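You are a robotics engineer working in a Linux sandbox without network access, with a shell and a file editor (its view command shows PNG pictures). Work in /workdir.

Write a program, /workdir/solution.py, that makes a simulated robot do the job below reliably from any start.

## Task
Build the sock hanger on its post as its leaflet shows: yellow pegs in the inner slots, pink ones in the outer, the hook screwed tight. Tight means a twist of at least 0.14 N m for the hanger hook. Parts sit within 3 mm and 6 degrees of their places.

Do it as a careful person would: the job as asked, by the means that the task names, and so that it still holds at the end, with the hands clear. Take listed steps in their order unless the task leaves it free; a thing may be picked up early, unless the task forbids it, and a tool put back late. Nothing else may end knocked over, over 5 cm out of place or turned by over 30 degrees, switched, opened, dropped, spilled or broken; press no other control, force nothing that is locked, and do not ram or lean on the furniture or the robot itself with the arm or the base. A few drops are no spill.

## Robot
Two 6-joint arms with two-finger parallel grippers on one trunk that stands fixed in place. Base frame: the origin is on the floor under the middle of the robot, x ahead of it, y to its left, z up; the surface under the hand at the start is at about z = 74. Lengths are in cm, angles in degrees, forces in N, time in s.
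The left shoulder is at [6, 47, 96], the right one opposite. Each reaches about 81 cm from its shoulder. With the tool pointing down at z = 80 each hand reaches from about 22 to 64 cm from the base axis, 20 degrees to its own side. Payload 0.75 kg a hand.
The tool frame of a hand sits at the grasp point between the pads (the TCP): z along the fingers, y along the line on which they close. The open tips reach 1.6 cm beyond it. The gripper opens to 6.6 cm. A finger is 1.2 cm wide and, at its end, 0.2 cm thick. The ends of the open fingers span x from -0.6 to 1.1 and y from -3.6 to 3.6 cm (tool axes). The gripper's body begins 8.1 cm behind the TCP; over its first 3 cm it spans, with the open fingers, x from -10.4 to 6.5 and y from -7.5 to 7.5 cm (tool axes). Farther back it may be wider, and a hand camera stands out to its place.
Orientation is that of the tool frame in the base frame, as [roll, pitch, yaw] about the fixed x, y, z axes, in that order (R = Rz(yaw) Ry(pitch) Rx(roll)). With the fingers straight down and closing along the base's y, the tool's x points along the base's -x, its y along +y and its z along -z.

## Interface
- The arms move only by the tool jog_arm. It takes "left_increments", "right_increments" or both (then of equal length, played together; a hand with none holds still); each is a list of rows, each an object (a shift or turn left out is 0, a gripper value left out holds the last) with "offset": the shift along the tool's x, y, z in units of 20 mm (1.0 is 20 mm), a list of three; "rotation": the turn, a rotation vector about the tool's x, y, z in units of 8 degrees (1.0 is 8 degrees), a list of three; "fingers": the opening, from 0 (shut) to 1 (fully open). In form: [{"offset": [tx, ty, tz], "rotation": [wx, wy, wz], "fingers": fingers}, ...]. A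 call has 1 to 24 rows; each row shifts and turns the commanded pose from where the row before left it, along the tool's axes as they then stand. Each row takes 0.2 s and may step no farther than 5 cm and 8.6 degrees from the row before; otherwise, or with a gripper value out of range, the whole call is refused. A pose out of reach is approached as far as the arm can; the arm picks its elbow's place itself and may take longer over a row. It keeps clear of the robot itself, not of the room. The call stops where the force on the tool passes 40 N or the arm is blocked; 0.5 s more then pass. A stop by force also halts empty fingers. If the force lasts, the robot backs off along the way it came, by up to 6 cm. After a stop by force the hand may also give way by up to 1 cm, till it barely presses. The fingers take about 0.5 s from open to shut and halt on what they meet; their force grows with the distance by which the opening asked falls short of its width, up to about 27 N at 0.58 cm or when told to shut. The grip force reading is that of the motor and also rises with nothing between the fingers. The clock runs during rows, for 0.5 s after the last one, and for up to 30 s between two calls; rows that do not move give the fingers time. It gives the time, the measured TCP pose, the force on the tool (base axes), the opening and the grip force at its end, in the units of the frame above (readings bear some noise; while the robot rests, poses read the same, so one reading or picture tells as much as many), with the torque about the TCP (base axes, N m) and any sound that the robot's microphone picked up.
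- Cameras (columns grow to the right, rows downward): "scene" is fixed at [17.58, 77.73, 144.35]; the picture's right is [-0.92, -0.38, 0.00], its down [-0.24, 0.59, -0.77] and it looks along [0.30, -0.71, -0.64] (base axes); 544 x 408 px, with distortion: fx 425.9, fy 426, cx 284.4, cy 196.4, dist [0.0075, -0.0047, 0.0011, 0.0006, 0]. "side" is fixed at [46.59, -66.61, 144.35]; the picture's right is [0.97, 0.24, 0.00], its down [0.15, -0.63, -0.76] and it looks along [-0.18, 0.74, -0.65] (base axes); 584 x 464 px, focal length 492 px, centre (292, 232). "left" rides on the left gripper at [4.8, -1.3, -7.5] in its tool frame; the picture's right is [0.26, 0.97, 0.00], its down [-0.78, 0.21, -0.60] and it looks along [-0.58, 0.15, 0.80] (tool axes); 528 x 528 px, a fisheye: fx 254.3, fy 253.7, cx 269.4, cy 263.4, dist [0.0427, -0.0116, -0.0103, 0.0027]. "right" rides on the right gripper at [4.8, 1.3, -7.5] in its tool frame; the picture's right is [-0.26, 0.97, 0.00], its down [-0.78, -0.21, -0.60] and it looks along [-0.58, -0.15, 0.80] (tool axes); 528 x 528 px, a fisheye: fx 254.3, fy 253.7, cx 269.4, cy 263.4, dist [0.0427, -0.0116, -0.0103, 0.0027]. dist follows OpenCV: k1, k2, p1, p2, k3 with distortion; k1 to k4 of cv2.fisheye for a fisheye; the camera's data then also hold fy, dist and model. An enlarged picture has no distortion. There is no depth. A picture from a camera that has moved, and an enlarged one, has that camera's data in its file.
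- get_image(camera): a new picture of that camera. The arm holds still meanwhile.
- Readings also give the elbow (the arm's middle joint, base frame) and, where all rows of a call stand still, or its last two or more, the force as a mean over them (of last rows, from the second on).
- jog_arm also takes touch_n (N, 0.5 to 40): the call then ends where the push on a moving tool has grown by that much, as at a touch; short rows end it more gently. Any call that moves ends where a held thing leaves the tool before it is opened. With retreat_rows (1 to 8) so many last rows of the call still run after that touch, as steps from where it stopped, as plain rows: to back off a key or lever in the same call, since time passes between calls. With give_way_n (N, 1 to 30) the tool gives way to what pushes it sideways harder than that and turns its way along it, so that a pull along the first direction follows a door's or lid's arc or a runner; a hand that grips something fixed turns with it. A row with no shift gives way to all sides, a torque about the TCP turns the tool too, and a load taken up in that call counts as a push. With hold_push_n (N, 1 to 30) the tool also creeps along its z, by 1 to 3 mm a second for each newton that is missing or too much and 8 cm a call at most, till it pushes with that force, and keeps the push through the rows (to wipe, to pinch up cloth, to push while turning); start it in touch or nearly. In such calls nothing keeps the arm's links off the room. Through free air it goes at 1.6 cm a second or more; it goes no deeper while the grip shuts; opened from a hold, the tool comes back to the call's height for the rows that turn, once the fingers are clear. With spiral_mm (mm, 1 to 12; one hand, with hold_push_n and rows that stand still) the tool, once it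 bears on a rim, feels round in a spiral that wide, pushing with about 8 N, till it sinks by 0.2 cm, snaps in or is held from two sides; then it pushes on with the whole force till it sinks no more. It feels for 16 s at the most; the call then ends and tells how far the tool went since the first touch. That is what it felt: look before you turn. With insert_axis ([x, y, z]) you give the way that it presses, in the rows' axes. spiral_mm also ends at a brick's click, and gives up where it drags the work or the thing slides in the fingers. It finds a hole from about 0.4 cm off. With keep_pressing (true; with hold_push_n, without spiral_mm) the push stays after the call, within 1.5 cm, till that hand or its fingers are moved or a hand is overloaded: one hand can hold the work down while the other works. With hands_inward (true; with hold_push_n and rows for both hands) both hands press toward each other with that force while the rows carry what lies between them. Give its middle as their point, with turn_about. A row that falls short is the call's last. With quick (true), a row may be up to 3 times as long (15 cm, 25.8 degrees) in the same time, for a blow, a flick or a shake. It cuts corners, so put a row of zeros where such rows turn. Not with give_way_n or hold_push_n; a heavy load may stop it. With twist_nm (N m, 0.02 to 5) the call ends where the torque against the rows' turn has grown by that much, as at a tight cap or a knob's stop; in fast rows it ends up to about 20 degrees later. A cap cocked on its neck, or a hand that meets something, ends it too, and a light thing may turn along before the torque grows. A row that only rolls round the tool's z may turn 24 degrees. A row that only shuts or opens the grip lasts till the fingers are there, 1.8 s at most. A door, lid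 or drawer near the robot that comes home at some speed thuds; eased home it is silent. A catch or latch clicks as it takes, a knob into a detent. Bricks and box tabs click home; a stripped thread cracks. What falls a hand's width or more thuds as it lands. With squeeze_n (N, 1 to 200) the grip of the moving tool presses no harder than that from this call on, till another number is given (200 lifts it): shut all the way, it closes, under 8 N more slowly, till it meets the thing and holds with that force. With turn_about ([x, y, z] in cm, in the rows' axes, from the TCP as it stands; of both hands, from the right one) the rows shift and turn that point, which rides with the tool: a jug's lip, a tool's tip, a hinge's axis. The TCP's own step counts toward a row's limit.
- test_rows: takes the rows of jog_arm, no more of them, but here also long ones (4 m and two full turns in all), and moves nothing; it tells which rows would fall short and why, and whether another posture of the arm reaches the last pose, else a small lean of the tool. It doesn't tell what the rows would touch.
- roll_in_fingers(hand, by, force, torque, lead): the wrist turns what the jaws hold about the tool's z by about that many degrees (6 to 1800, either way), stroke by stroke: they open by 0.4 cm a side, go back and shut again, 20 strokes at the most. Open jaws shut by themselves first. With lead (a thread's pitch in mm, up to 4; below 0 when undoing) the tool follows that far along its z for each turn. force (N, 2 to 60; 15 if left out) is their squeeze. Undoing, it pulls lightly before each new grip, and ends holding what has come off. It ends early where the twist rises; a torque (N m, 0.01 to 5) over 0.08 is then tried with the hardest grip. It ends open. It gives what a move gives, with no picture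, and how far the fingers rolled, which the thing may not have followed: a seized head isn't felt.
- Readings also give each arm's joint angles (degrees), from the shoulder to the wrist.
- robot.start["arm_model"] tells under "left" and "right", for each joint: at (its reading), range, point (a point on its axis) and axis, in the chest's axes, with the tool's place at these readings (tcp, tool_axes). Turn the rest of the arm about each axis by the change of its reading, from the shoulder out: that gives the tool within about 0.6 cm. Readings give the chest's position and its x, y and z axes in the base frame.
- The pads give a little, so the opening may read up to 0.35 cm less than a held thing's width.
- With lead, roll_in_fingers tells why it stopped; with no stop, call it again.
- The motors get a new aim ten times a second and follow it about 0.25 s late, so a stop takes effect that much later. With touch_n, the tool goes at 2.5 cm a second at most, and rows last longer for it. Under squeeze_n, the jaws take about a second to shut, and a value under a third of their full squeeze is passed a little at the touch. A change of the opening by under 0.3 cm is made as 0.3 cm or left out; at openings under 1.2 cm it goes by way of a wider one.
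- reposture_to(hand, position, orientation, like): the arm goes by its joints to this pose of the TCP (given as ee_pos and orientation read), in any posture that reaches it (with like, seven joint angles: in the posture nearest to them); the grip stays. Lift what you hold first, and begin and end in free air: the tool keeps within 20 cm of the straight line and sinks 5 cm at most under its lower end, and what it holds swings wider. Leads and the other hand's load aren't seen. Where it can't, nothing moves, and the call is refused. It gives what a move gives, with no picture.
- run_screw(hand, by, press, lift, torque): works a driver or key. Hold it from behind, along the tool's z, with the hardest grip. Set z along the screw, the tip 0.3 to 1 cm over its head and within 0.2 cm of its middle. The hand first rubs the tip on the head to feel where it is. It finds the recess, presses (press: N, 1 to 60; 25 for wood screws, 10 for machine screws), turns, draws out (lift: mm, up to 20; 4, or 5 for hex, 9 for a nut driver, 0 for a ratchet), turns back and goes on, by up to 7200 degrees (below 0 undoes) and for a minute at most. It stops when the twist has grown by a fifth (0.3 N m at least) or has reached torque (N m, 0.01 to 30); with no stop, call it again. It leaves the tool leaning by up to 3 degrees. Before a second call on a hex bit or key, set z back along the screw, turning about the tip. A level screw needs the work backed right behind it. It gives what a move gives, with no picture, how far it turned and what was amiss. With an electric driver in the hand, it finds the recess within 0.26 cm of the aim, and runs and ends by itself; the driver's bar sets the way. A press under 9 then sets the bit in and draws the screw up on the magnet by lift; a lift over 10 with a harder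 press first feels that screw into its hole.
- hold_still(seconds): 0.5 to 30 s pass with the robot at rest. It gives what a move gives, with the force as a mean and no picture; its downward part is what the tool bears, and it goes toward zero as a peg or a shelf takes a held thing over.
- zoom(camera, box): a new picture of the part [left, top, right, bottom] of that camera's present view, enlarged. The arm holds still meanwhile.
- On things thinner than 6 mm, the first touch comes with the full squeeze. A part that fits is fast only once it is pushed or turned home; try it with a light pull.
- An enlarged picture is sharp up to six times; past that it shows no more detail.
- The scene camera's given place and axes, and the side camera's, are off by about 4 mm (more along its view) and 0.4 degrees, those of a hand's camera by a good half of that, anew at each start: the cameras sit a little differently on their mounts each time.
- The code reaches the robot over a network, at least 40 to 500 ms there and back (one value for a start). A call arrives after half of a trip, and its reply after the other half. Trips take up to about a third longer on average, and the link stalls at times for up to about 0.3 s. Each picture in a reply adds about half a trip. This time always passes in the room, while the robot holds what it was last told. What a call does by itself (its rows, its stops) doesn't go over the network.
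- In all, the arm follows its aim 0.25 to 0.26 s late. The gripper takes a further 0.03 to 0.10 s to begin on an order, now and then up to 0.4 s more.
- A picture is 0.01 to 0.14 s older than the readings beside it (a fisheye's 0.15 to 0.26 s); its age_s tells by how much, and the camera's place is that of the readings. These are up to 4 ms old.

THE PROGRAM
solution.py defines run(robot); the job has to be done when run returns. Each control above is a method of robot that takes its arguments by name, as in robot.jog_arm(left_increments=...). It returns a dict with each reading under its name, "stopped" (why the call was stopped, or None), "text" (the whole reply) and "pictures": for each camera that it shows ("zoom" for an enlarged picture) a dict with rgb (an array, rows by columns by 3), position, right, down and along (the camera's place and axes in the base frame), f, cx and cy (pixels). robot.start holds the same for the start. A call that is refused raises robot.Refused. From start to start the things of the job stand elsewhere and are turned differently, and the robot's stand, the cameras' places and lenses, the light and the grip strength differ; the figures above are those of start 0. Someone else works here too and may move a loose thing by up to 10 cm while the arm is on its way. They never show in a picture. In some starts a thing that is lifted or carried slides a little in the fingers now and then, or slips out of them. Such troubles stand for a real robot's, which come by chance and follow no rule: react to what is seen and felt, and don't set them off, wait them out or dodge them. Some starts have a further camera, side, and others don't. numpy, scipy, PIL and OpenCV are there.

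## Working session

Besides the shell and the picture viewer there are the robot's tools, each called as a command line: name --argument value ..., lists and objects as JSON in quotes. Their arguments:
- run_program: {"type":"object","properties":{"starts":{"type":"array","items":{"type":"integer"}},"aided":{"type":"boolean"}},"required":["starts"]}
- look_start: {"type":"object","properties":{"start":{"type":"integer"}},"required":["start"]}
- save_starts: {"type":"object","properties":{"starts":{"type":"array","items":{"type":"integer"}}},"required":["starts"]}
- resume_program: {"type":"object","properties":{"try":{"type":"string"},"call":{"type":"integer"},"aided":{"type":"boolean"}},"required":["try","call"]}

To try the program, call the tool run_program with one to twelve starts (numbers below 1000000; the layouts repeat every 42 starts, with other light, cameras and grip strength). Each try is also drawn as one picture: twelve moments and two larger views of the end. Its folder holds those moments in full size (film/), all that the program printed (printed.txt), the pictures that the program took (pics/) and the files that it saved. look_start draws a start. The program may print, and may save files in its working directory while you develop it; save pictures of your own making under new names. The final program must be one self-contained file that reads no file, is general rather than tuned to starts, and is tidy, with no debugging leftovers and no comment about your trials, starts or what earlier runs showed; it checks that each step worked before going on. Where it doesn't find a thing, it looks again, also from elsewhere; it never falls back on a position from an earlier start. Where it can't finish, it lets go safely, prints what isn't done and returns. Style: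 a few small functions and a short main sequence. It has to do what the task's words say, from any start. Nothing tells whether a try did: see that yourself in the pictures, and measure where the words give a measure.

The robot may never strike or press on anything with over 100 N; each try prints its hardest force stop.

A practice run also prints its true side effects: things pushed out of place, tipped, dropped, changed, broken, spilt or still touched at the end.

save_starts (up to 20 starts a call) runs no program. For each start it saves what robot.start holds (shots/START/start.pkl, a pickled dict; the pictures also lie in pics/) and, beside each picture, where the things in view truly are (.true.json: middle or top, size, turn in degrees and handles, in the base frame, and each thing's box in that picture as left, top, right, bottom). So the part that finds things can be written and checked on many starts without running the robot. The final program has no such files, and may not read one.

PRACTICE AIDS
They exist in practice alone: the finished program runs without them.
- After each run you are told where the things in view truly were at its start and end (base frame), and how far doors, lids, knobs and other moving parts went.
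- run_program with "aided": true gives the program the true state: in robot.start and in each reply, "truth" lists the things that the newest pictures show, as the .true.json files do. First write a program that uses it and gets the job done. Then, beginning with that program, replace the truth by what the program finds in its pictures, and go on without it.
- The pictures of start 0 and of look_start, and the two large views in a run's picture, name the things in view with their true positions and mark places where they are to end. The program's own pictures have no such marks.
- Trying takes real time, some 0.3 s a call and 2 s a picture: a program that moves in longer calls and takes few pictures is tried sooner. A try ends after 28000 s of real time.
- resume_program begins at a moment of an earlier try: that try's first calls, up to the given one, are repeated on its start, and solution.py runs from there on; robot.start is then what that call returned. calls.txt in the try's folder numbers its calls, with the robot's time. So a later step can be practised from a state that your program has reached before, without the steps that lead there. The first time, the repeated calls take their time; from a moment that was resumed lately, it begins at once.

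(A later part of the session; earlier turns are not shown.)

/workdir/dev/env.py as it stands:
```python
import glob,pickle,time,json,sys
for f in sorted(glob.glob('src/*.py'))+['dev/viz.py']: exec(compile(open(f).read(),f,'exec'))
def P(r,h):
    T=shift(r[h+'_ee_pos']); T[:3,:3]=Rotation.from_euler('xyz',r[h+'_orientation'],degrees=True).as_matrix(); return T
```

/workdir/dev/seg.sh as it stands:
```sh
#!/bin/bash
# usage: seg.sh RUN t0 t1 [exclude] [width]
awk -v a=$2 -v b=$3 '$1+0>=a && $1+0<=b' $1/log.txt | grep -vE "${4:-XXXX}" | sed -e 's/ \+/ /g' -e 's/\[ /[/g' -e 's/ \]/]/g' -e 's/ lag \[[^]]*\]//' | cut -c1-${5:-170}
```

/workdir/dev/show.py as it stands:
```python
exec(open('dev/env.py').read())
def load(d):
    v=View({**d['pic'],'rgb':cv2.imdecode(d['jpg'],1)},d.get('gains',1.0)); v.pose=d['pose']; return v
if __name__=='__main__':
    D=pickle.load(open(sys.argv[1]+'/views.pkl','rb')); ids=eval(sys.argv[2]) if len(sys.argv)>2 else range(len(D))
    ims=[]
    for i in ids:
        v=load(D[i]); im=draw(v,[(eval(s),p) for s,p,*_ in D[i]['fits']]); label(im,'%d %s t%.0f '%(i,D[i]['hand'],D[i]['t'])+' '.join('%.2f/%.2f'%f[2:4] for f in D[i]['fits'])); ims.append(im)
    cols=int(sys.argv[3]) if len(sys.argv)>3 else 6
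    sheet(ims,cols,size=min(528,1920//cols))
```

```bash
cd /workdir && bash dev/seg.sh runs/047_start306 1190 1450 " [lr] [0-9]+ +(q|\{)|YAW" 230
```

```text
1191.2 LOOK 201 right call 620
1191.2 locate PEGS['yellow'] n 15 m 0.78 s 0.80 mid [45.26 -9.72 89.97] moved [0.08 0. 0.02] [-0.2 -0.1 0.1] 
1191.2 LOOK 202 right call 621
1191.2 locate ARM n 15 m 0.80 s 0.71 mid [44.72 -9.95 83.96] moved [-0.07 -0.08 -0.43] [0.5 0.9 2.1] 
1191.2 FIT past [-0.65] h 1.02 rot [12.9 -0.1 0.6] F [-2.9, -2.0, -1.0] goal [44.98 -9.71 85.45] [0. 0. 2.1]
1195.9 LOOK 203 right call 624
1195.9 locate PEGS['yellow'] n 15 m 0.78 s 0.80 mid [45.52 -10.16 89.38] moved [0.07 -0.01 -0.01] [0. -0. 0.1] 
1195.9 LOOK 204 right call 625
1195.9 locate ARM n 15 m 0.79 s 0.74 mid [44.76 -9.96 83.98] moved [0.04 -0.01 0.03] [-0.2 0.7 2.] 
1195.9 FIT past [-0.18] h 0.37 rot [13.1 0.1 0.2] F [4.1, 4.9, -0.2] goal [45.01 -9.7 85.48] [0. 0. 2.]
1201.2 LOOK 205 right call 628
1201.2 locate PEGS['yellow'] n 15 m 0.75 s 0.76 mid [45.62 -10.14 88.11] moved [0.07 -0.02 -0.03] [-0. -0.1 -0.1] 
1201.2 LOOK 206 right call 629
1201.2 locate ARM n 15 m 0.78 s 0.74 mid [44.76 -9.95 83.97] moved [0.01 0.02 -0.02] [-0.2 0.8 2.1] 
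1201.2 FIT past [-0.13] h -0.84 rot [13.2 -0.1 0.2] F [-6.7, -5.9, -1.1] goal [45.02 -9.69 85.46] [0. 0. 2.1]
1207.4 LOOK 207 right call 631
1207.4 locate PEGS['yellow'] n 15 m 0.75 s 0.66 mid [45.16 -9.73 87.31] moved [0.09 0.01 -0.06] [0.7 0.6 0.1] 
1207.4 LOOK 208 right call 632
1207.4 locate ARM n 15 m 0.81 s 0.73 mid [44.81 -9.99 83.96] moved [0.04 -0.05 -0.01] [-0.2 0.7 2.] 
1207.4 FIT past [-0.06] h -1.64 rot [1. -0.4 0.1] F [-0.1, 0.4, -1.6] goal [45.06 -9.73 85.45] [0. 0. 2.]
1207.4 STEP enter True cpu 1.6
1210.9 LOOK 209 right call 634
1210.9 locate PEGS['yellow'] n 15 m 0.73 s 0.55 mid [45.1 -9.67 86.51] moved [0.07 0.04 -0.04] [1.2 0.7 -0.1] 
1210.9 LOOK 210 right call 635
1210.9 locate ARM n 15 m 0.81 s 0.71 mid [44.8 -9.99 83.97] moved [-0.01 0. 0.01] [-0.1 0.7 2.] 
1210.9 FIT past [-0.15] h -2.46 rot [1.3 -0.5 -0.2] F [1.2, -0.2, 1.6] goal [45.05 -9.73 85.46] [0. 0. 2.]
1210.9 STEP push True cpu 0.8
1217.0 LOOK 211 right call 639
1217.0 locate ARM n 15 m 0.82 s 0.67 mid [44.8 -10.05 83.92] moved [0. -0.06 -0.05] [-0.2 0.6 1.9] 
1217.0 LOOK 212 right call 640
1217.0 STEP inspect -0.11300913989007366 cpu 1.5
1217.0 STEP insert None cpu 6.4
1217.0 STEP truth [('hanger arm', [44.6, -10.0, 84.0], 0), ('yellow peg', [44.8, -9.7, 83.2], 0)]
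1217.0 CHECKPOINT 640 yellow peg
1217.0 STEP choose PEGS['yellow'] [58.4 -25.2 79.1] | r tip[0. 0. 0.6] z[0. -0.5 -0.9] x[0. 0.9 -0.5] w2.2 > l tip[0. 0.1 -2.5] z[0. 0.8 -0.6] x[0. -0.6 -0.8] w1.5 | cost 4.2 seat [55.7 1.5 83.3] entry [0. 1. 0.] cpu 1.4
1224.4 LOOK 213 right call 643
1224.4 locate PEGS['yellow'] n 15 m 0.68 s 1.00 mid [57.98 -24.83 78.75] moved [-0.4 0.35 -0.4] [0.3 0.2 -0.7] 
1231.3 LOOK 214 right call 648
1231.3 locate PEGS['yellow'] n 15 m 0.74 s 1.00 mid [57.93 -24.8 78.85] moved [-0.05 0.03 0.1] [-0. 0.4 -0.1] 
1237.6 LOOK 215 right call 652
1237.6 locate PEGS['yellow'] n 15 m 0.78 s 0.77 mid [58.16 -25.02 85.97] moved [0.23 0.01 -0.03] [0.5 0.2 -1.1] 
1237.6 STEP pick_up None cpu 1.0
1237.6 STEP choose PEGS['yellow'] [58.1 -25. 86.] | r tip[0. 0.2 0.6] z[0. -0.5 -0.9] x[-0. 0.9 -0.5] w2.2 > l tip[0. 0.1 -2.5] z[0. 0.8 -0.6] x[0. -0.6 -0.8] w1.5 | cost 4.1 seat [55.7 1.5 83.3] entry [0. 1. 0.] cpu 0.3
1247.9 LOOK 216 right call 657
1247.9 locate PEGS['yellow'] n 15 m 0.81 s 0.77 mid [38.6 15.97 93.17] moved [0. 0.02 -0.06] [0. 0.5 -1.1] 
1253.9 LOOK 217 left call 660
1253.9 locate PEGS['yellow'] n 15 m 0.70 s 0.90 mid [38.7 15.85 92.96] moved [0.08 -0.11 -0.26] [-0.9 -1.1 1.4] 
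1256.7 LOOK 218 left call 662
1256.7 locate PEGS['yellow'] n 15 m 0.73 s 0.85 mid [38.75 15.91 92.98] moved [0.05 0.06 0.02] [-0.1 -0.6 1.4] 
1268.9 LOOK 219 left call 669
1268.9 locate PEGS['yellow'] n 15 m 0.69 s 0.65 mid [38.52 15.58 93.05] moved [0.03 -0.09 0.01] [3.7 -1.7 -0.2] 
1268.9 STEP hand_over None cpu 1.6
1276.0 TEXT ['left_mean force: [1.18, -0.97, 1.65]', 'right_mean force: [2.37, 0.73, 0.84]', "left joints allow a turn about the tool's z of: [30.0, -310.0]"]
1280.6 STEP put_down None cpu 0.1
1280.6 STEP choose TROUBLE no yellow peg can be brought to its place
1287.9 LOOK 220 left call 678
1287.9 LOOK 221 left call 679
1287.9 IDENT 221 PEGS['yellow'] m 0.82 s 0.89 [49.55 15.42 75.36] tilt 93 OK true (array([0.45, -0.08, -0.14]), 88) cpu 1.1
1287.9 STEP survey None cpu 2.0
1287.9 STEP recover None cpu 2.0
1287.9 STEP choose PEGS['yellow'] [49.5 15.4 75.9] | l tip[0. -0.4 -2.4] z[0. -1. -0.] x[0. 0. -1.] w1.5 > r tip[0. 0.4 -4.3] z[0. 1. -0.] x[0. 0. 1.] w1.5 > l tip[0. -0.4 0.1] z[0. -0.6 -0.8] x[0. 0.8 -0.6] w2.2 | cost 4.0 seat [
1299.3 LOOK 222 left call 682
1299.3 locate PEGS['yellow'] n 15 m 0.79 s 0.93 mid [49.26 15.49 75.51] moved [-0.29 0.07 -0.43] [-0.6 4.3 -0.9] 
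1303.5 LOOK 223 left call 685
1303.5 locate PEGS['yellow'] n 27 m 0.14 s 1.00 mid [49.41 15.76 75.84] moved [0.15 0.27 0.33] [-1.3 -12.4 4.4] REJECTED
1312.2 STEP pick_up TROUBLE the fingers missed the yellow peg
1319.6 LOOK 224 left call 694
1319.6 LOOK 225 left call 695
1319.6 IDENT 225 PEGS['yellow'] m 0.83 s 0.82 [44.93 18.8 75.54] tilt 98 OK true (array([0.43, -0. , 0.04]), 88) cpu 1.0
1319.6 STEP survey None cpu 1.9
1319.6 STEP recover None cpu 1.9
1319.6 STEP choose PEGS['yellow'] [44.9 18.8 76.2] | l tip[0. -0.1 -2.4] z[0. -0.9 -0.5] x[0. -0.5 0.9] w1.5 > r tip[0. 0.4 -4.3] z[0. 1. -0.] x[0. -0. -1.] w1.5 > l tip[0. -0.4 0.1] z[0. -0.6 -0.8] x[0. 0.8 -0.6] w2.2 | cost 4.2 
1331.7 LOOK 226 left call 698
1331.7 locate PEGS['yellow'] n 15 m 0.81 s 1.00 mid [44.92 18.86 75.47] moved [-0.01 0.06 -0.72] [-0.9 9.6 -0.2] 
1336.0 LOOK 227 left call 701
1336.0 locate PEGS['yellow'] n 15 m 0.78 s 1.00 mid [44.88 18.85 75.46] moved [-0.04 -0. -0.01] [0.2 0.1 0.1] 
1341.8 LOOK 228 left call 705
1341.8 locate PEGS['yellow'] n 15 m 0.80 s 0.70 mid [44.94 18.93 79.51] moved [-0.14 0.05 -0.01] [0.4 -0.2 -0.4] 
1341.8 STEP pick_up None cpu 1.0
1341.8 STEP choose PEGS['yellow'] [44.9 18.9 79.5] | l tip[0. -0.1 -2.6] z[0. -0.9 -0.5] x[0. -0.5 0.9] w1.5 > r tip[0. 0.4 0.2] z[0. 0.7 -0.7] x[0. 0.7 0.7] w2.2 > l tip[0.4 0. -2.4] z[1. 0. -0.] x[-0. 0. -1.] w1.0 > r tip[-0.4 0
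1357.2 LOOK 229 left call 712
1357.2 locate PEGS['yellow'] n 15 m 0.79 s 0.70 mid [47.13 5.93 92.96] moved [-0.05 -0.03 -0.05] [0. -0.1 -0.2] 
1363.6 LOOK 230 right call 715
1363.6 locate PEGS['yellow'] n 15 m 0.76 s 0.96 mid [47.28 5.88 93.36] moved [0.1 -0.06 0.38] [-0.1 0.3 0.8] 
1370.7 LOOK 231 right call 720
1370.7 locate PEGS['yellow'] n 15 m 0.67 s 1.00 mid [47.35 5.86 93.27] moved [0.07 -0.02 -0.1] [-0.4 -0.2 -0.1] 
1383.4 LOOK 232 right call 727
1383.4 locate PEGS['yellow'] n 15 m 0.76 s 0.78 mid [47.46 6. 93.36] moved [0.09 -0.1 -0.03] [-0.7 -0.1 -0.] 
1383.4 STEP hand_over None cpu 1.8
1383.4 STEP choose PEGS['yellow'] [47.3 6.1 93.4] | r tip[0. 0.4 0.2] z[0. 0.7 -0.7] x[0. 0.7 0.7] w2.2 > l tip[0.4 0. -2.4] z[1. 0. -0.] x[-0. 0. -1.] w1.0 > r tip[-0.4 0. -4.3] z[-1. 0. -0.] x[-0. 0. 1.] w1.0 > l tip[0. -0.4 0.1
1394.7 LOOK 233 right call 730
1394.7 locate PEGS['yellow'] n 27 m 0.82 s 0.57 mid [40.28 5.48 91.59] moved [1.18 -0.45 -1.22] [-13.3 -16.8 -8.9] 
1401.8 LOOK 234 left call 733
1401.8 locate PEGS['yellow'] n 27 m 0.58 s 0.85 mid [38.86 5.52 92.8] moved [-1.42 -0.12 1.15] [13. 20.2 1.5] 
1401.8 STEP hand_over TROUBLE the yellow peg lies otherwise than was thought
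1401.8 LOOK 235 right call 735
1401.8 locate PEGS['yellow'] n 15 m 0.83 s 0.56 mid [40.32 5.54 91.66] moved [0.02 -0.16 -0.06] [-0.1 0.2 0.1] 
1401.8 STEP recover None cpu 0.2
1401.8 STEP choose PEGS['yellow'] [40.3 5.7 91.7] | r tip[0. 0.1 1.] z[-0. 0.4 -0.9] x[0. 0.9 0.4] w2.2 > l tip[-0.4 0. -2.4] z[-1. 0. -0.] x[0. 0. -1.] w1.0 > r tip[0.4 0. -4.3] z[1. 0. -0.] x[0. 0. 1.] w1.0 > l tip[0. -0.4 0.1] 
1418.3 LOOK 236 right call 739
1418.3 locate PEGS['yellow'] n 15 m 0.83 s 0.65 mid [39.19 -4.44 92.97] moved [-0.09 -0.33 0.23] [0.1 0.2 0.1] 
1423.9 LOOK 237 left call 742
1423.9 locate PEGS['yellow'] n 27 m 0.74 s 0.89 mid [40.37 -5.17 93.92] moved [1.13 -0.73 0.99] [5.8 -13.8 -20.2] 
1423.9 STEP hand_over TROUBLE the yellow peg lies otherwise than was thought
1423.9 LOOK 238 right call 744
1423.9 locate PEGS['yellow'] n 15 m 0.83 s 0.65 mid [39.19 -4.5 93.08] moved [-0.03 -0.01 0.08] [0.1 0. -0.] 
1423.9 STEP recover None cpu 0.2
1423.9 STEP choose PEGS['yellow'] [39.2 -4.5 93.] | r tip[0.1 0.1 0.6] z[-0. 0.4 -0.9] x[0. 0.9 0.4] w2.2 > l tip[0.4 0. -4.3] z[1. 0. -0.] x[-0. 0. -1.] w1.0 > r tip[0. 0. -2.4] z[-1. 0. -0.] x[-0. 0. 1.] w1.0 > l tip[0. -0.4 0.1
1440.3 LOOK 239 right call 747
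1440.3 locate PEGS['yellow'] n 15 m 0.84 s 0.66 mid [38.84 5.87 92.97] moved [-0.06 0.04 -0.22] [-0.3 0.3 0.1] 
1446.2 LOOK 240 left call 750
1446.2 locate PEGS['yellow'] n 27 m 0.46 s 0.90 mid [38.06 5.48 94.16] moved [-0.83 -0.52 1.12] [11.1 19.2 5.9] 
1446.2 STEP hand_over TROUBLE the yellow peg lies otherwise than was thought
1446.2 LOOK 241 right call 752
1446.2 locate PEGS['yellow'] n 15 m 0.80 s 0.74 mid [38.94 5.96 92.91] moved [-0.02 -0.12 -0.1] [-0.4 0.1 0.1] 
1446.2 STEP recover None cpu 0.2
1446.2 STEP choose PEGS['yellow'] [39. 6.1 93.] | r tip[0.2 0.1 0.8] z[-0. 0.4 -0.9] x[0. 0.9 0.4] w2.2 > l tip[0. -0.1 -2.5] z[0. -0.7 -0.7] x[0. -0.7 0.7] w1.5 > r tip[0. 0.4 -4.3] z[0. 1. -0.] x[0. 0. 1.] w1.5 > l tip[0. -0.4 0
```

```bash
cd /workdir && python dev/show.py runs/047_start306 "[219,222,223,232,233,234,236,237]" 4; bash dev/seg.sh runs/047_start306 1299 1313 "LOOK|YAW" 230;  bash dev/seg.sh runs/047_start306 1370 1396 "LOOK|YAW" 330
```

```text
1299.3 l 20 q [-37. 42. 71. 2. 63. 143.] p [48.98 15.27 82.42] err [0.06 -0.2 0.31] F [0.3, -0.7, 2.3] [0.04, 0.09, 0.0] w 3.06 
1299.3 locate PEGS['yellow'] n 15 m 0.79 s 0.93 mid [49.26 15.49 75.51] moved [-0.29 0.07 -0.43] [-0.6 4.3 -0.9] 
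1302.1 l 6 q [-36. 48. 68. -2. 64. 146.] p [48.98 15.18 78.45] err [-0.04 -0.36 0.23] F [-4.4, 3.8, -0.4] [-0.03, -0.16, -0.01] w 3.06 
1303.5 l 3 q [-36. 48. 68. -2. 64. 146.] p [48.99 15.52 78.25] err [-0.04 -0.02 0.04] F [-5.3, 3.9, -0.3] [-0.07, -0.09, 0.01] w 3.06 
1303.5 locate PEGS['yellow'] n 27 m 0.14 s 1.00 mid [49.41 15.76 75.84] moved [0.15 0.27 0.33] [-1.3 -12.4 4.4] REJECTED
1306.3 l 4 q [-36. 50. 67. -2. 63. 146.] p [49.07 15.43 76.65] err [0.07 -0.08 -0.07] F [-0.6, -0.7, 1.4] [0.06, 0.06, 0.0] w 3.06 
1307.5 l 1 q [-36. 50. 67. -2. 63. 146.] p [49.07 15.43 76.64] err [0.07 -0.08 -0.08] F [-2.5, 1.6, 1.0] [0.0, -0.06, 0.0] w 0.0 
1308.6 l 1 q [-36. 50. 67. -2. 63. 147.] p [49.19 15.35 76.72] err [0.12 -0.08 0.08] F [-4.9, 3.8, 0.7] [0.01, -0.09, 0.01] w 0.0 
1309.8 l 1 q [-36. 50. 67. -2. 62. 147.] p [49.31 15.22 76.71] err [0.24 -0.21 0.07] F [0.6, 0.4, 1.6] [0.08, 0.09, -0.01] w 3.09 
1312.2 l 8 q [-35. 46. 66. -2. 68. 147.] p [49.38 15.36 81.53] err [-0.01 -0.01 -0.18] F [0.0, -0.3, -1.9] [-0.06, -0.1, 0.0] w 3.09 
1312.2 STEP pick_up TROUBLE the fingers missed the yellow peg
1370.7 r 3 q [52. 38. 57. 4. 47. 141.] p [45.6 5.02 97.94] err [0.01 0.07 0.06] F [1.1, 1.1, 1.8] [-0.09, 0.15, 0.01] w 3.77 
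1370.7 locate PEGS['yellow'] n 15 m 0.67 s 1.00 mid [47.35 5.86 93.27] moved [0.07 -0.02 -0.1] [-0.4 -0.2 -0.1] 
1373.1 r 4 q [52. 41. 54. 4. 47. 142.] p [46.16 5.75 96.63] err [0.01 0.01 0.02] F [-3.8, -5.3, -1.2] [-0.03, 0.03, 0.01] w 3.77 
1374.3 r 1 q [52. 41. 54. 4. 47. 142.] p [46.17 5.86 96.66] err [0.02 0.13 0.06] F [-4.8, -7.1, -0.4] [0.11, -0.06, 0.0] w 2.07 
1375.5 l 1 q [-26. 36. 90. -90. 60. -37.] p [47.62 7.52 93.17] err [0.21 0.06 0.21] F [-0.4, 0.3, -1.3] [0.13, 0.02, 0.07] w 1.39 
1376.5 l 1 q [-26. 36. 90. -91. 60. -37.] p [47.67 7.5 93.22] err [0.27 0.04 0.26] F [0.4, 0.2, 0.8] [0.08, -0.03, 0.04] w 3.09 
1378.9 l 8 q [-20. 32. 95. -88. 65. -35.] p [47.74 12.18 94.9] err [-0.01 -0.11 0.24] F [3.5, -2.7, -2.1] [0.04, 0.03, 0.11] w 3.09 
1383.4 l 18 q [-20. -19. 101. -1. 94. 1.] p [31.37 37.79 110.46] err [-0.17 0.09 -0.13] F [3.5, -1.9, 1.5] [-0.07, -0.12, -0.05] w 3.09 
1383.4 locate PEGS['yellow'] n 15 m 0.76 s 0.78 mid [47.46 6. 93.36] moved [0.09 -0.1 -0.03] [-0.7 -0.1 -0.] 
1383.4 STEP hand_over None cpu 1.8
1383.4 STEP choose PEGS['yellow'] [47.3 6.1 93.4] | r tip[0. 0.4 0.2] z[0. 0.7 -0.7] x[0. 0.7 0.7] w2.2 > l tip[0.4 0. -2.4] z[1. 0. -0.] x[-0. 0. -1.] w1.0 > r tip[-0.4 0. -4.3] z[-1. 0. -0.] x[-0. 0. 1.] w1.0 > l tip[0. -0.4 0.1] z[0. -0.6 -0.8] x[0. 0.8 -0.6] w2.2 | cost 4.0 seat [55.7 1.5 83.3] entry [0. 1. 0.] cpu 2.6
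1394.7 r 32 q [63. 41. 51. -19. 69. -74.] p [39.05 4.31 95.98] err [-0.09 -0.02 0.16] F [-3.6, -6.9, 0.5] [0.12, -0.02, 0.02] w 2.07 
1394.7 locate PEGS['yellow'] n 27 m 0.82 s 0.57 mid [40.28 5.48 91.59] moved [1.18 -0.45 -1.22] [-13.3 -16.8 -8.9] 
```

View /workdir/a.png

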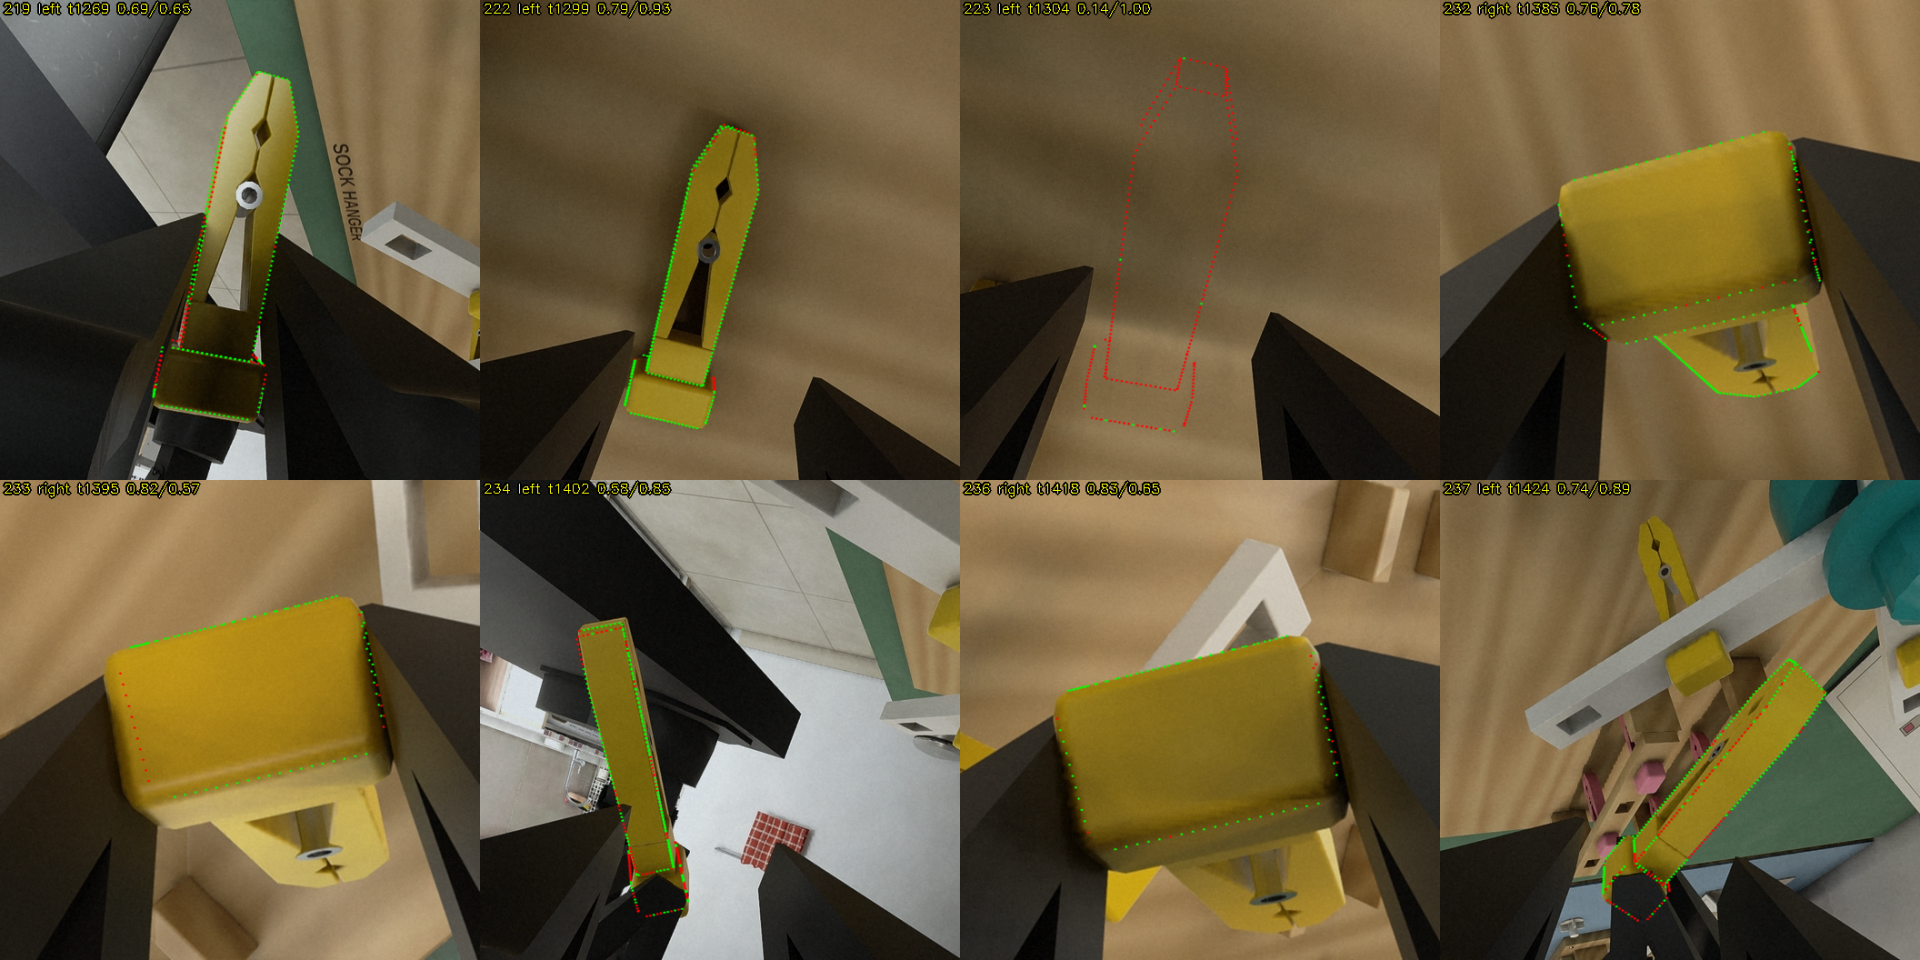

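```bash
cd /workdir && bash dev/seg.sh runs/047_start219 1395 1512 " [lr] [0-9]+ +(q|\{)" 200
```

```text
1410.4 LOOK 253 right call 658
1410.4 locate PEGS['pink'] n 15 m 0.83 s 1.00 mid [50.28 -19.66 79.02] moved [-0.17 -0.08 -0.06] [0.1 -0.4 0.2] 
1417.0 LOOK 254 right call 662
1417.0 locate PEGS['pink'] n 15 m 0.81 s 1.00 mid [50.27 -19.65 79.04] moved [-0.02 0.01 0.02] [-0.1 0.2 0.] 
1429.7 LOOK 255 right call 669
1429.7 locate PEGS['pink'] n 15 m 0.80 s 0.86 mid [50.11 -19.81 86.41] moved [-0.15 0. -0.25] [0.2 -0.1 0.4] 
1429.7 STEP pick_up None cpu 1.1
1429.7 STEP choose PEGS['pink'] [50.1 -19.8 86.4] | r tip[0. -0. 0.9] z[-0. -0.7 -0.7] x[0. 0.7 -0.7] w2.2 | cost 0.2 seat [60.1 2. 83.1] entry [0. 1. 0.] cpu 1.8
1438.8 LOOK 256 right call 672
1438.8 locate PEGS['pink'] n 15 m 0.79 s 0.86 mid [58.59 0.56 91.86] moved [0.1 0.06 -0.02] [-0. 0.5 -0.5] 
1438.8 LOOK 257 right call 673
1438.8 locate ARM n 15 m 0.70 s 0.69 mid [56.14 5.4 83.85] moved [-0.3 -0.09 -0.02] [1.3 -0.5 -3.6] 
1438.8 YAW True -3.6 true -4.0 hub -2.0
1445.1 LOOK 258 right call 676
1445.1 locate PEGS['pink'] n 15 m 0.81 s 0.86 mid [59.34 1.39 89.56] moved [0.09 0.04 -0.] [0.2 -0.1 -0.8] 
1445.1 LOOK 259 right call 677
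1445.1 locate ARM n 27 m 0.66 s 0.68 mid [56.24 5.38 83.86] moved [0.1 -0.01 0.01] [1.1 -0.8 -4.] 
1445.1 YAW True -4.0 true -4.0 hub -2.0
1445.1 FIT past [-0.39] h 0.71 rot [-13.3 0. -0.8] F [-3.9, -4.2, 0.1] goal [59.59 1.6 85.34] [0. 0. -4.]
1452.7 LOOK 260 right call 680
1452.7 locate PEGS['pink'] n 15 m 0.82 s 0.78 mid [59. 1.09 87.85] moved [0.09 0.05 -0.] [0.1 -0.1 -0.6] 
1452.7 LOOK 261 right call 681
1452.7 locate ARM n 15 m 0.62 s 0.59 mid [56.28 5.42 83.81] moved [0.04 0.03 -0.05] [2.8 -1.4 -2.7] 
1452.7 YAW True -2.8 true -4.0 hub -1.0
1452.7 FIT past [0.17] h -0.89 rot [-13.3 0.5 -2.1] F [5.3, 5.7, -0.3] goal [59.7 1.66 85.23] [0. 0. -2.8]
1460.1 LOOK 262 right call 683
1460.1 locate PEGS['pink'] n 15 m 0.77 s 0.77 mid [59.76 1.74 87.25] moved [0.07 0.02 -0.03] [-0.1 0.3 -0.3] 
1460.1 LOOK 263 right call 684
1460.1 locate ARM n 15 m 0.70 s 0.57 mid [56.33 5.53 83.89] moved [0.05 0.12 0.08] [1.3 -0.5 -2.4] 
1460.1 YAW True -2.4 true -3.0 hub -1.0
1460.1 FIT past [0.17] h -1.57 rot [0.3 0.1 -0.9] F [-5.4, -4.1, 0.1] goal [59.8 1.84 85.34] [0. 0. -2.4]
1460.1 STEP enter True cpu 1.8
1464.6 LOOK 264 right call 686
1464.6 locate PEGS['pink'] n 15 m 0.79 s 0.75 mid [59.91 1.95 86.4] moved [0.06 0.01 -0.03] [0.3 0. -0.2] 
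1464.6 LOOK 265 right call 687
1464.6 locate ARM n 15 m 0.64 s 0.58 mid [56.43 5.61 83.97] moved [0.1 0.07 0.07] [1.2 -0.1 -0.5] 
1464.6 YAW True -0.5 true -2.0 hub 1.0
1464.6 FIT past [0.19] h -2.47 rot [-0.1 0.3 -2.4] F [-5.9, -4.9, -0.9] goal [60.02 2.03 85.4] [0. 0. -0.5]
1464.6 STEP push True cpu 0.8
1464.6 LOOK 266 right call 688
1464.6 locate ARM n 15 m 0.65 s 0.59 mid [56.48 5.63 83.92] moved [0.05 0.03 -0.05] [1.1 -0.6 -1.] 
1464.6 YAW True -1.0 true -2.0 hub 1.0
1470.0 LOOK 267 right call 690
1470.0 locate ARM n 15 m 0.71 s 0.58 mid [56.27 5.48 83.94] moved [-0.21 -0.15 0.03] [1.1 -0.5 -2.5] 
1470.0 YAW True -2.5 true -3.0 hub -1.0
1470.0 LOOK 268 right call 691
1470.0 locate ARM n 15 m 0.68 s 0.59 mid [56.28 5.47 83.95] moved [0.01 -0.01 0.01] [1.1 -0.5 -2.5] 
1470.0 YAW True -2.5 true -3.0 hub -1.0
1475.0 LOOK 269 right call 693
1475.0 locate ARM n 15 m 0.68 s 0.58 mid [56.58 5.87 84.] moved [0.3 0.4 0.05] [0.6 -0.5 0.6] 
1475.0 YAW True 0.6 true 1.0 hub 3.0
1478.0 LOOK 270 right call 695
1478.0 locate ARM n 15 m 0.67 s 0.57 mid [56.85 6.15 83.92] moved [0.27 0.28 -0.08] [0.3 -1.5 1.7] 
1478.0 YAW True 1.7 true 3.0 hub 3.0
1481.0 LOOK 271 right call 697
1481.0 locate ARM n 15 m 0.62 s 0.59 mid [56.89 6.21 83.92] moved [0.04 0.06 -0.] [0.2 -1.3 2.5] 
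1481.0 YAW True 2.5 true 4.0 hub 3.0
1481.0 LOOK 272 right call 698
1481.0 locate ARM n 15 m 0.61 s 0.59 mid [56.92 6.22 83.92] moved [0.02 0.02 -0.] [0.2 -1.4 2.5] 
1481.0 YAW True 2.5 true 4.0 hub 2.0
1485.6 LOOK 273 right call 700
1485.6 locate ARM n 15 m 0.68 s 0.52 mid [56.1 6.57 83.83] moved [-0.82 0.34 -0.09] [0.7 -1.6 0.7] 
1485.6 YAW True 0.7 true 2.0 hub 0.0
1488.5 LOOK 274 right call 702
1488.5 locate ARM n 15 m 0.65 s 0.53 mid [55.78 6.83 83.86] moved [-0.32 0.26 0.03] [0.6 -1.4 0.5] 
1488.5 YAW True 0.5 true 1.0 hub 0.0
1488.5 STEP straighten None cpu 4.6
1495.0 LOOK 275 right call 706
1495.0 locate ARM n 15 m 0.67 s 0.49 mid [55.2 7.33 83.8] moved [-0.58 0.5 -0.07] [0.4 -1.7 -0.1] 
1495.0 YAW True -0.1 true 1.0 hub 0.0
1495.0 LOOK 276 right call 707
1501.8 LOOK 277 right call 709
1501.8 locate ARM n 27 m 0.56 s 0.62 mid [55.23 6.86 83.83] moved [0.03 -0.46 0.03] [0.2 -1.1 0.7] 
1501.8 YAW True 0.7 true 1.0 hub 0.0
1501.8 LOOK 278 right call 710
1508.6 LOOK 279 right call 712
1508.6 locate ARM n 15 m 0.68 s 0.60 mid [56.02 6.48 83.69] moved [0.79 -0.39 -0.14] [1. -1.3 0.7] 
1508.6 YAW True 0.7 true 1.0 hub 0.0
1508.6 LOOK 280 right call 713
1508.6 STEP inspect None cpu 5.0
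1508.6 STEP insert TROUBLE the pink peg didn't stay in its place
```

```bash
cd /workdir && python dev/show.py runs/047_start219 "[257,265,272,273,274,275,277,279]" 4; grep -E "locate ARM" runs/047_start219/log.txt | awk '$1>1508' | cut -c1-120 | head -70
```

```text
1508.6   locate ARM n 15 m 0.68 s 0.60 mid [56.02  6.48 83.69] moved [ 0.79 -0.39 -0.14] [ 1.  -1.3  0.7] 
1685.0   locate ARM n 27 m 0.63 s 0.63 mid [56.05  6.45 83.84] moved [ 0.04 -0.02  0.15] [ 0.7 -0.9  0.9] 
1692.2   locate ARM n 27 m 0.58 s 0.65 mid [56.4   6.06 83.54] moved [ 0.35 -0.39 -0.3 ] [ 2.1 -0.1 -0.4] 
1698.8   locate ARM n 27 m 0.57 s 0.68 mid [56.29  6.17 83.3 ] moved [-0.12  0.1  -0.24] [ 3.3  1.  -1.1] 
1705.5   locate ARM n 27 m 0.57 s 0.69 mid [56.61  5.93 83.1 ] moved [ 0.32 -0.24 -0.2 ] [ 3.8  1.3 -2.3] 
1712.5   locate ARM n 27 m 0.29 s 0.60 mid [56.43  5.97 83.58] moved [-0.18  0.04  0.48] [-1.4 -0.3  1.8] REJECTED
1719.9   locate ARM n 15 m 0.54 s 0.76 mid [56.96  5.69 82.84] moved [ 0.35 -0.24 -0.27] [ 4.9  3.1 -2.2] REJECTED
1724.0   locate ARM n 15 m 0.55 s 0.75 mid [56.87  5.63 82.94] moved [ 0.26 -0.3  -0.17] [ 4.3  3.  -2.7] REJECTED
1728.1   locate ARM n 15 m 0.58 s 0.66 mid [56.6   6.05 82.91] moved [-0.01  0.12 -0.19] [ 3.7  3.2 -3.4] 
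1738.0   locate ARM n 15 m 0.37 s 0.32 mid [56.61  5.53 82.98] moved [ 0.01 -0.52  0.07] [-1.1 -1.9  0.4] REJECTED
1749.5   locate ARM n 27 m 0.61 s 0.63 mid [56.7   5.97 83.75] moved [ 0.1  -0.08  0.85] [ 0.4 -1.   0.5] 
1889.0   locate ARM n 27 m 0.60 s 0.65 mid [56.57  5.85 83.89] moved [-0.13 -0.12  0.13] [ 0.4 -1.5  0.1] 
1896.2   locate ARM n 27 m 0.60 s 0.68 mid [56.41  6.04 83.55] moved [-0.15  0.19 -0.34] [ 2.1  0.  -0.5] 
1903.8   locate ARM n 15 m 0.45 s 0.58 mid [56.63  6.77 83.56] moved [0.22 0.73 0.01] [ 1.1  3.4 -1.7] REJECTED
1908.1   locate ARM n 15 m 0.59 s 0.70 mid [56.44  5.96 83.19] moved [ 0.03 -0.08 -0.36] [ 3.7  1.3 -2.2] 
1912.6   locate ARM n 15 m 0.58 s 0.64 mid [56.45  6.09 83.13] moved [ 0.01  0.14 -0.06] [ 4.   1.5 -1.9] 
1921.0   locate ARM n 27 m 0.59 s 0.67 mid [56.46  6.07 83.37] moved [ 0.01 -0.03  0.24] [ 2.6  0.7 -0.6] 
1928.4   locate ARM n 27 m 0.56 s 0.67 mid [56.47  6.03 83.32] moved [ 0.01 -0.04 -0.04] [ 3.1  1.2 -0.9] 
1934.9   locate ARM n 27 m 0.58 s 0.68 mid [56.28  6.13 83.23] moved [-0.19  0.1  -0.09] [ 3.7  1.7 -1.1] 
1941.4   locate ARM n 27 m 0.56 s 0.67 mid [56.04  6.34 83.18] moved [-0.24  0.21 -0.06] [ 4.3  2.5 -1.6] 
1948.0   locate ARM n 27 m 0.56 s 0.69 mid [55.64  6.85 83.15] moved [-0.41  0.51 -0.03] [ 4.5  2.2 -2. ] 
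1955.3   locate ARM n 15 m 0.59 s 0.65 mid [54.94  7.61 83.2 ] moved [-0.7   0.76  0.05] [ 4.8  2.7 -2.2] 
1960.4   locate ARM n 15 m 0.30 s 0.61 mid [54.57  7.92 83.92] moved [-0.37  0.31  0.72] [ 1.1  1.1 -2.2] REJECTED
1964.8   locate ARM n 15 m 0.56 s 0.66 mid [54.44  7.92 83.37] moved [-0.51  0.32  0.17] [ 4.9  1.8 -2.3] 
1972.7   locate ARM n 15 m 0.47 s 0.64 mid [54.41  7.87 83.44] moved [-0.02 -0.05  0.08] [ 3.   2.2 -2.2] REJECTED
1983.6   locate ARM n 27 m 0.61 s 0.60 mid [55.03  7.44 83.81] moved [ 0.6  -0.48  0.44] [ 0.6 -1.   0.4] 
2077.2   locate ARM n 27 m 0.59 s 0.61 mid [55.38  7.11 83.78] moved [ 0.35 -0.33 -0.03] [ 0.7 -1.4  0.3] 
2084.4   locate ARM n 27 m 0.59 s 0.61 mid [55.77  6.78 83.83] moved [ 0.39 -0.34  0.04] [ 0.8 -1.3  0.3] 
2091.1   locate ARM n 27 m 0.57 s 0.67 mid [55.92  6.55 83.51] moved [ 0.16 -0.23 -0.32] [ 2.2 -0.  -0.5] 
2097.5   locate ARM n 27 m 0.56 s 0.67 mid [56.02  6.51 83.38] moved [ 0.1  -0.04 -0.13] [ 3.   0.6 -0.9] 
2104.3   locate ARM n 27 m 0.56 s 0.60 mid [55.91  6.61 83.4 ] moved [-0.11  0.1   0.02] [ 3.   0.9 -0.8] 
2112.1   locate ARM n 15 m 0.56 s 0.65 mid [55.94  6.48 83.28] moved [ 0.04 -0.12 -0.11] [ 3.8  1.5 -2. ] 
2116.6   locate ARM n 15 m 0.57 s 0.63 mid [55.64  6.83 83.3 ] moved [-0.3   0.35  0.02] [ 3.9  1.7 -1.9] 
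2121.2   locate ARM n 15 m 0.57 s 0.60 mid [55.51  7.11 83.26] moved [-0.14  0.28 -0.04] [ 4.4  1.6 -1.9] 
2131.0   locate ARM n 27 m 0.62 s 0.61 mid [55.85  6.76 83.76] moved [ 0.34 -0.35  0.5 ] [ 0.9 -1.2  0.1] 
2138.4   locate ARM n 27 m 0.56 s 0.67 mid [55.31  7.13 83.59] moved [-0.54  0.37 -0.17] [ 2.3 -0.1 -0.7] 
2145.1   locate ARM n 27 m 0.58 s 0.61 mid [55.36  7.1  83.74] moved [ 0.05 -0.03  0.15] [ 1.4 -0.7 -0.3] 
2152.7   locate ARM n 15 m 0.57 s 0.56 mid [54.88  7.67 83.53] moved [-0.47  0.56 -0.21] [ 2.7  0.5 -1.3] 
2157.6   locate ARM n 15 m 0.56 s 0.54 mid [55.04  7.49 83.47] moved [ 0.16 -0.18 -0.05] [ 3.   0.9 -1. ] 
2164.3   locate ARM n 27 m 0.59 s 0.61 mid [54.76  7.82 83.72] moved [-0.29  0.33  0.24] [ 0.9 -1.5 -0.2] 
2171.7   locate ARM n 27 m 0.58 s 0.61 mid [54.99  7.46 83.82] moved [ 0.23 -0.37  0.1 ] [ 1.1 -1.2  0.2] 
2178.3   locate ARM n 27 m 0.59 s 0.61 mid [54.69  7.82 83.76] moved [-0.3   0.36 -0.05] [ 1.4 -1.2  0.5] 
2183.4   locate ARM n 27 m 0.56 s 0.59 mid [54.74  7.71 83.81] moved [ 0.05 -0.11  0.05] [ 1.1 -1.   0.3] 
2190.9   locate ARM n 15 m 0.52 s 0.63 mid [54.73  7.57 83.56] moved [-0.02 -0.15 -0.25] [ 2.6  0.6 -1.9] REJECTED
2195.3   locate ARM n 15 m 0.57 s 0.63 mid [54.89  7.57 83.47] moved [ 0.14 -0.14 -0.34] [ 3.2  1.1 -1.1] 
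2199.9   locate ARM n 15 m 0.56 s 0.62 mid [55.    7.53 83.42] moved [ 0.11 -0.04 -0.05] [ 3.3  1.1 -1.2] 
2212.7   locate ARM n 27 m 0.61 s 0.61 mid [54.8   7.81 83.7 ] moved [-0.2   0.27  0.28] [ 1.2 -1.4 -0.1] 
2220.0   locate ARM n 27 m 0.58 s 0.61 mid [54.84  7.63 83.8 ] moved [ 0.04 -0.18  0.1 ] [ 1.1 -1.1  0.2] 
2227.5   locate ARM n 15 m 0.57 s 0.64 mid [54.83  7.59 83.51] moved [-0.   -0.04 -0.29] [ 3.   0.7 -1.9] 
2232.3   locate ARM n 15 m 0.57 s 0.62 mid [54.89  7.55 83.45] moved [ 0.06 -0.04 -0.06] [ 3.2  1.2 -1.3] 
2240.5   locate ARM n 27 m 0.60 s 0.61 mid [54.75  7.73 83.75] moved [-0.14  0.19  0.29] [ 1.1 -1.   0.1] 
2247.9   locate ARM n 27 m 0.56 s 0.63 mid [54.58  7.75 83.87] moved [-0.18  0.02  0.13] [ 0.8 -1.4 -0.4] 
2254.7   locate ARM n 27 m 0.58 s 0.63 mid [54.65  7.73 83.83] moved [ 0.07 -0.02 -0.04] [ 1. -1.  0.] 
2262.6   locate ARM n 15 m 0.54 s 0.62 mid [54.73  7.53 83.62] moved [ 0.08 -0.2  -0.21] [ 2.3  0.8 -1.5] REJECTED
2269.9   locate ARM n 15 m 0.51 s 0.62 mid [54.51  7.76 83.6 ] moved [-0.14  0.04 -0.23] [ 2.2  1.1 -1.5] REJECTED
2277.3   locate ARM n 27 m 0.56 s 0.62 mid [54.74  7.66 83.78] moved [ 0.09 -0.07 -0.05] [ 1.2 -0.8  0.4] 
2284.6   locate ARM n 27 m 0.58 s 0.60 mid [54.59  7.78 83.87] moved [-0.16  0.12  0.09] [ 0.9 -1.2 -0.3] 
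2291.4   locate ARM n 27 m 0.58 s 0.57 mid [54.65  7.75 83.84] moved [ 0.07 -0.03 -0.03] [ 0.9 -1.1 -0.2] 
2299.1   locate ARM n 15 m 0.56 s 0.62 mid [54.73  7.56 83.59] moved [ 0.08 -0.19 -0.25] [ 2.5  1.  -1.2] 
2303.8   locate ARM n 15 m 0.57 s 0.60 mid [54.88  7.58 83.54] moved [ 0.16  0.02 -0.05] [ 2.8  0.9 -1.1] 
2316.4   locate ARM n 27 m 0.58 s 0.65 mid [55.09  7.27 83.84] moved [ 0.21 -0.31  0.3 ] [ 0.8 -1.1 -0.2] 
2323.9   locate ARM n 27 m 0.58 s 0.61 mid [54.56  7.79 83.87] moved [-0.53  0.52  0.03] [ 0.8 -1.3 -0.4] 
2330.8   locate ARM n 27 m 0.58 s 0.58 mid [55.17  7.22 83.84] moved [ 0.61 -0.57 -0.02] [ 0.9 -1.  -0.1] 
2336.0   locate ARM n 27 m 0.60 s 0.61 mid [54.58  7.75 83.87] moved [-0.59  0.53  0.02] [ 1.1 -1.1 -0.1] 
2341.3   locate ARM n 27 m 0.58 s 0.60 mid [54.8   7.58 83.81] moved [ 0.23 -0.17 -0.06] [ 1.2 -0.9  0.1] 
2349.4   locate ARM n 15 m 0.56 s 0.63 mid [54.89  7.62 83.46] moved [ 0.09  0.04 -0.34] [ 3.4  0.9 -1.1] 
2353.7   locate ARM n 15 m 0.56 s 0.63 mid [54.95  7.44 83.49] moved [ 0.05 -0.18  0.03] [ 2.8  0.9 -1.7] 
2358.3   locate ARM n 15 m 0.59 s 0.59 mid [54.95  7.4  83.55] moved [ 0.   -0.04  0.06] [ 2.9  1.1 -1.4] 
2365.1   locate ARM n 27 m 0.61 s 0.61 mid [54.66  7.71 83.75] moved [-0.28  0.32  0.2 ] [ 0.9 -1.  -0.2] 
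2372.5   locate ARM n 27 m 0.58 s 0.60 mid [54.84  7.61 83.78] moved [ 0.17 -0.1   0.03] [ 1.2 -1.   0. ] 
```

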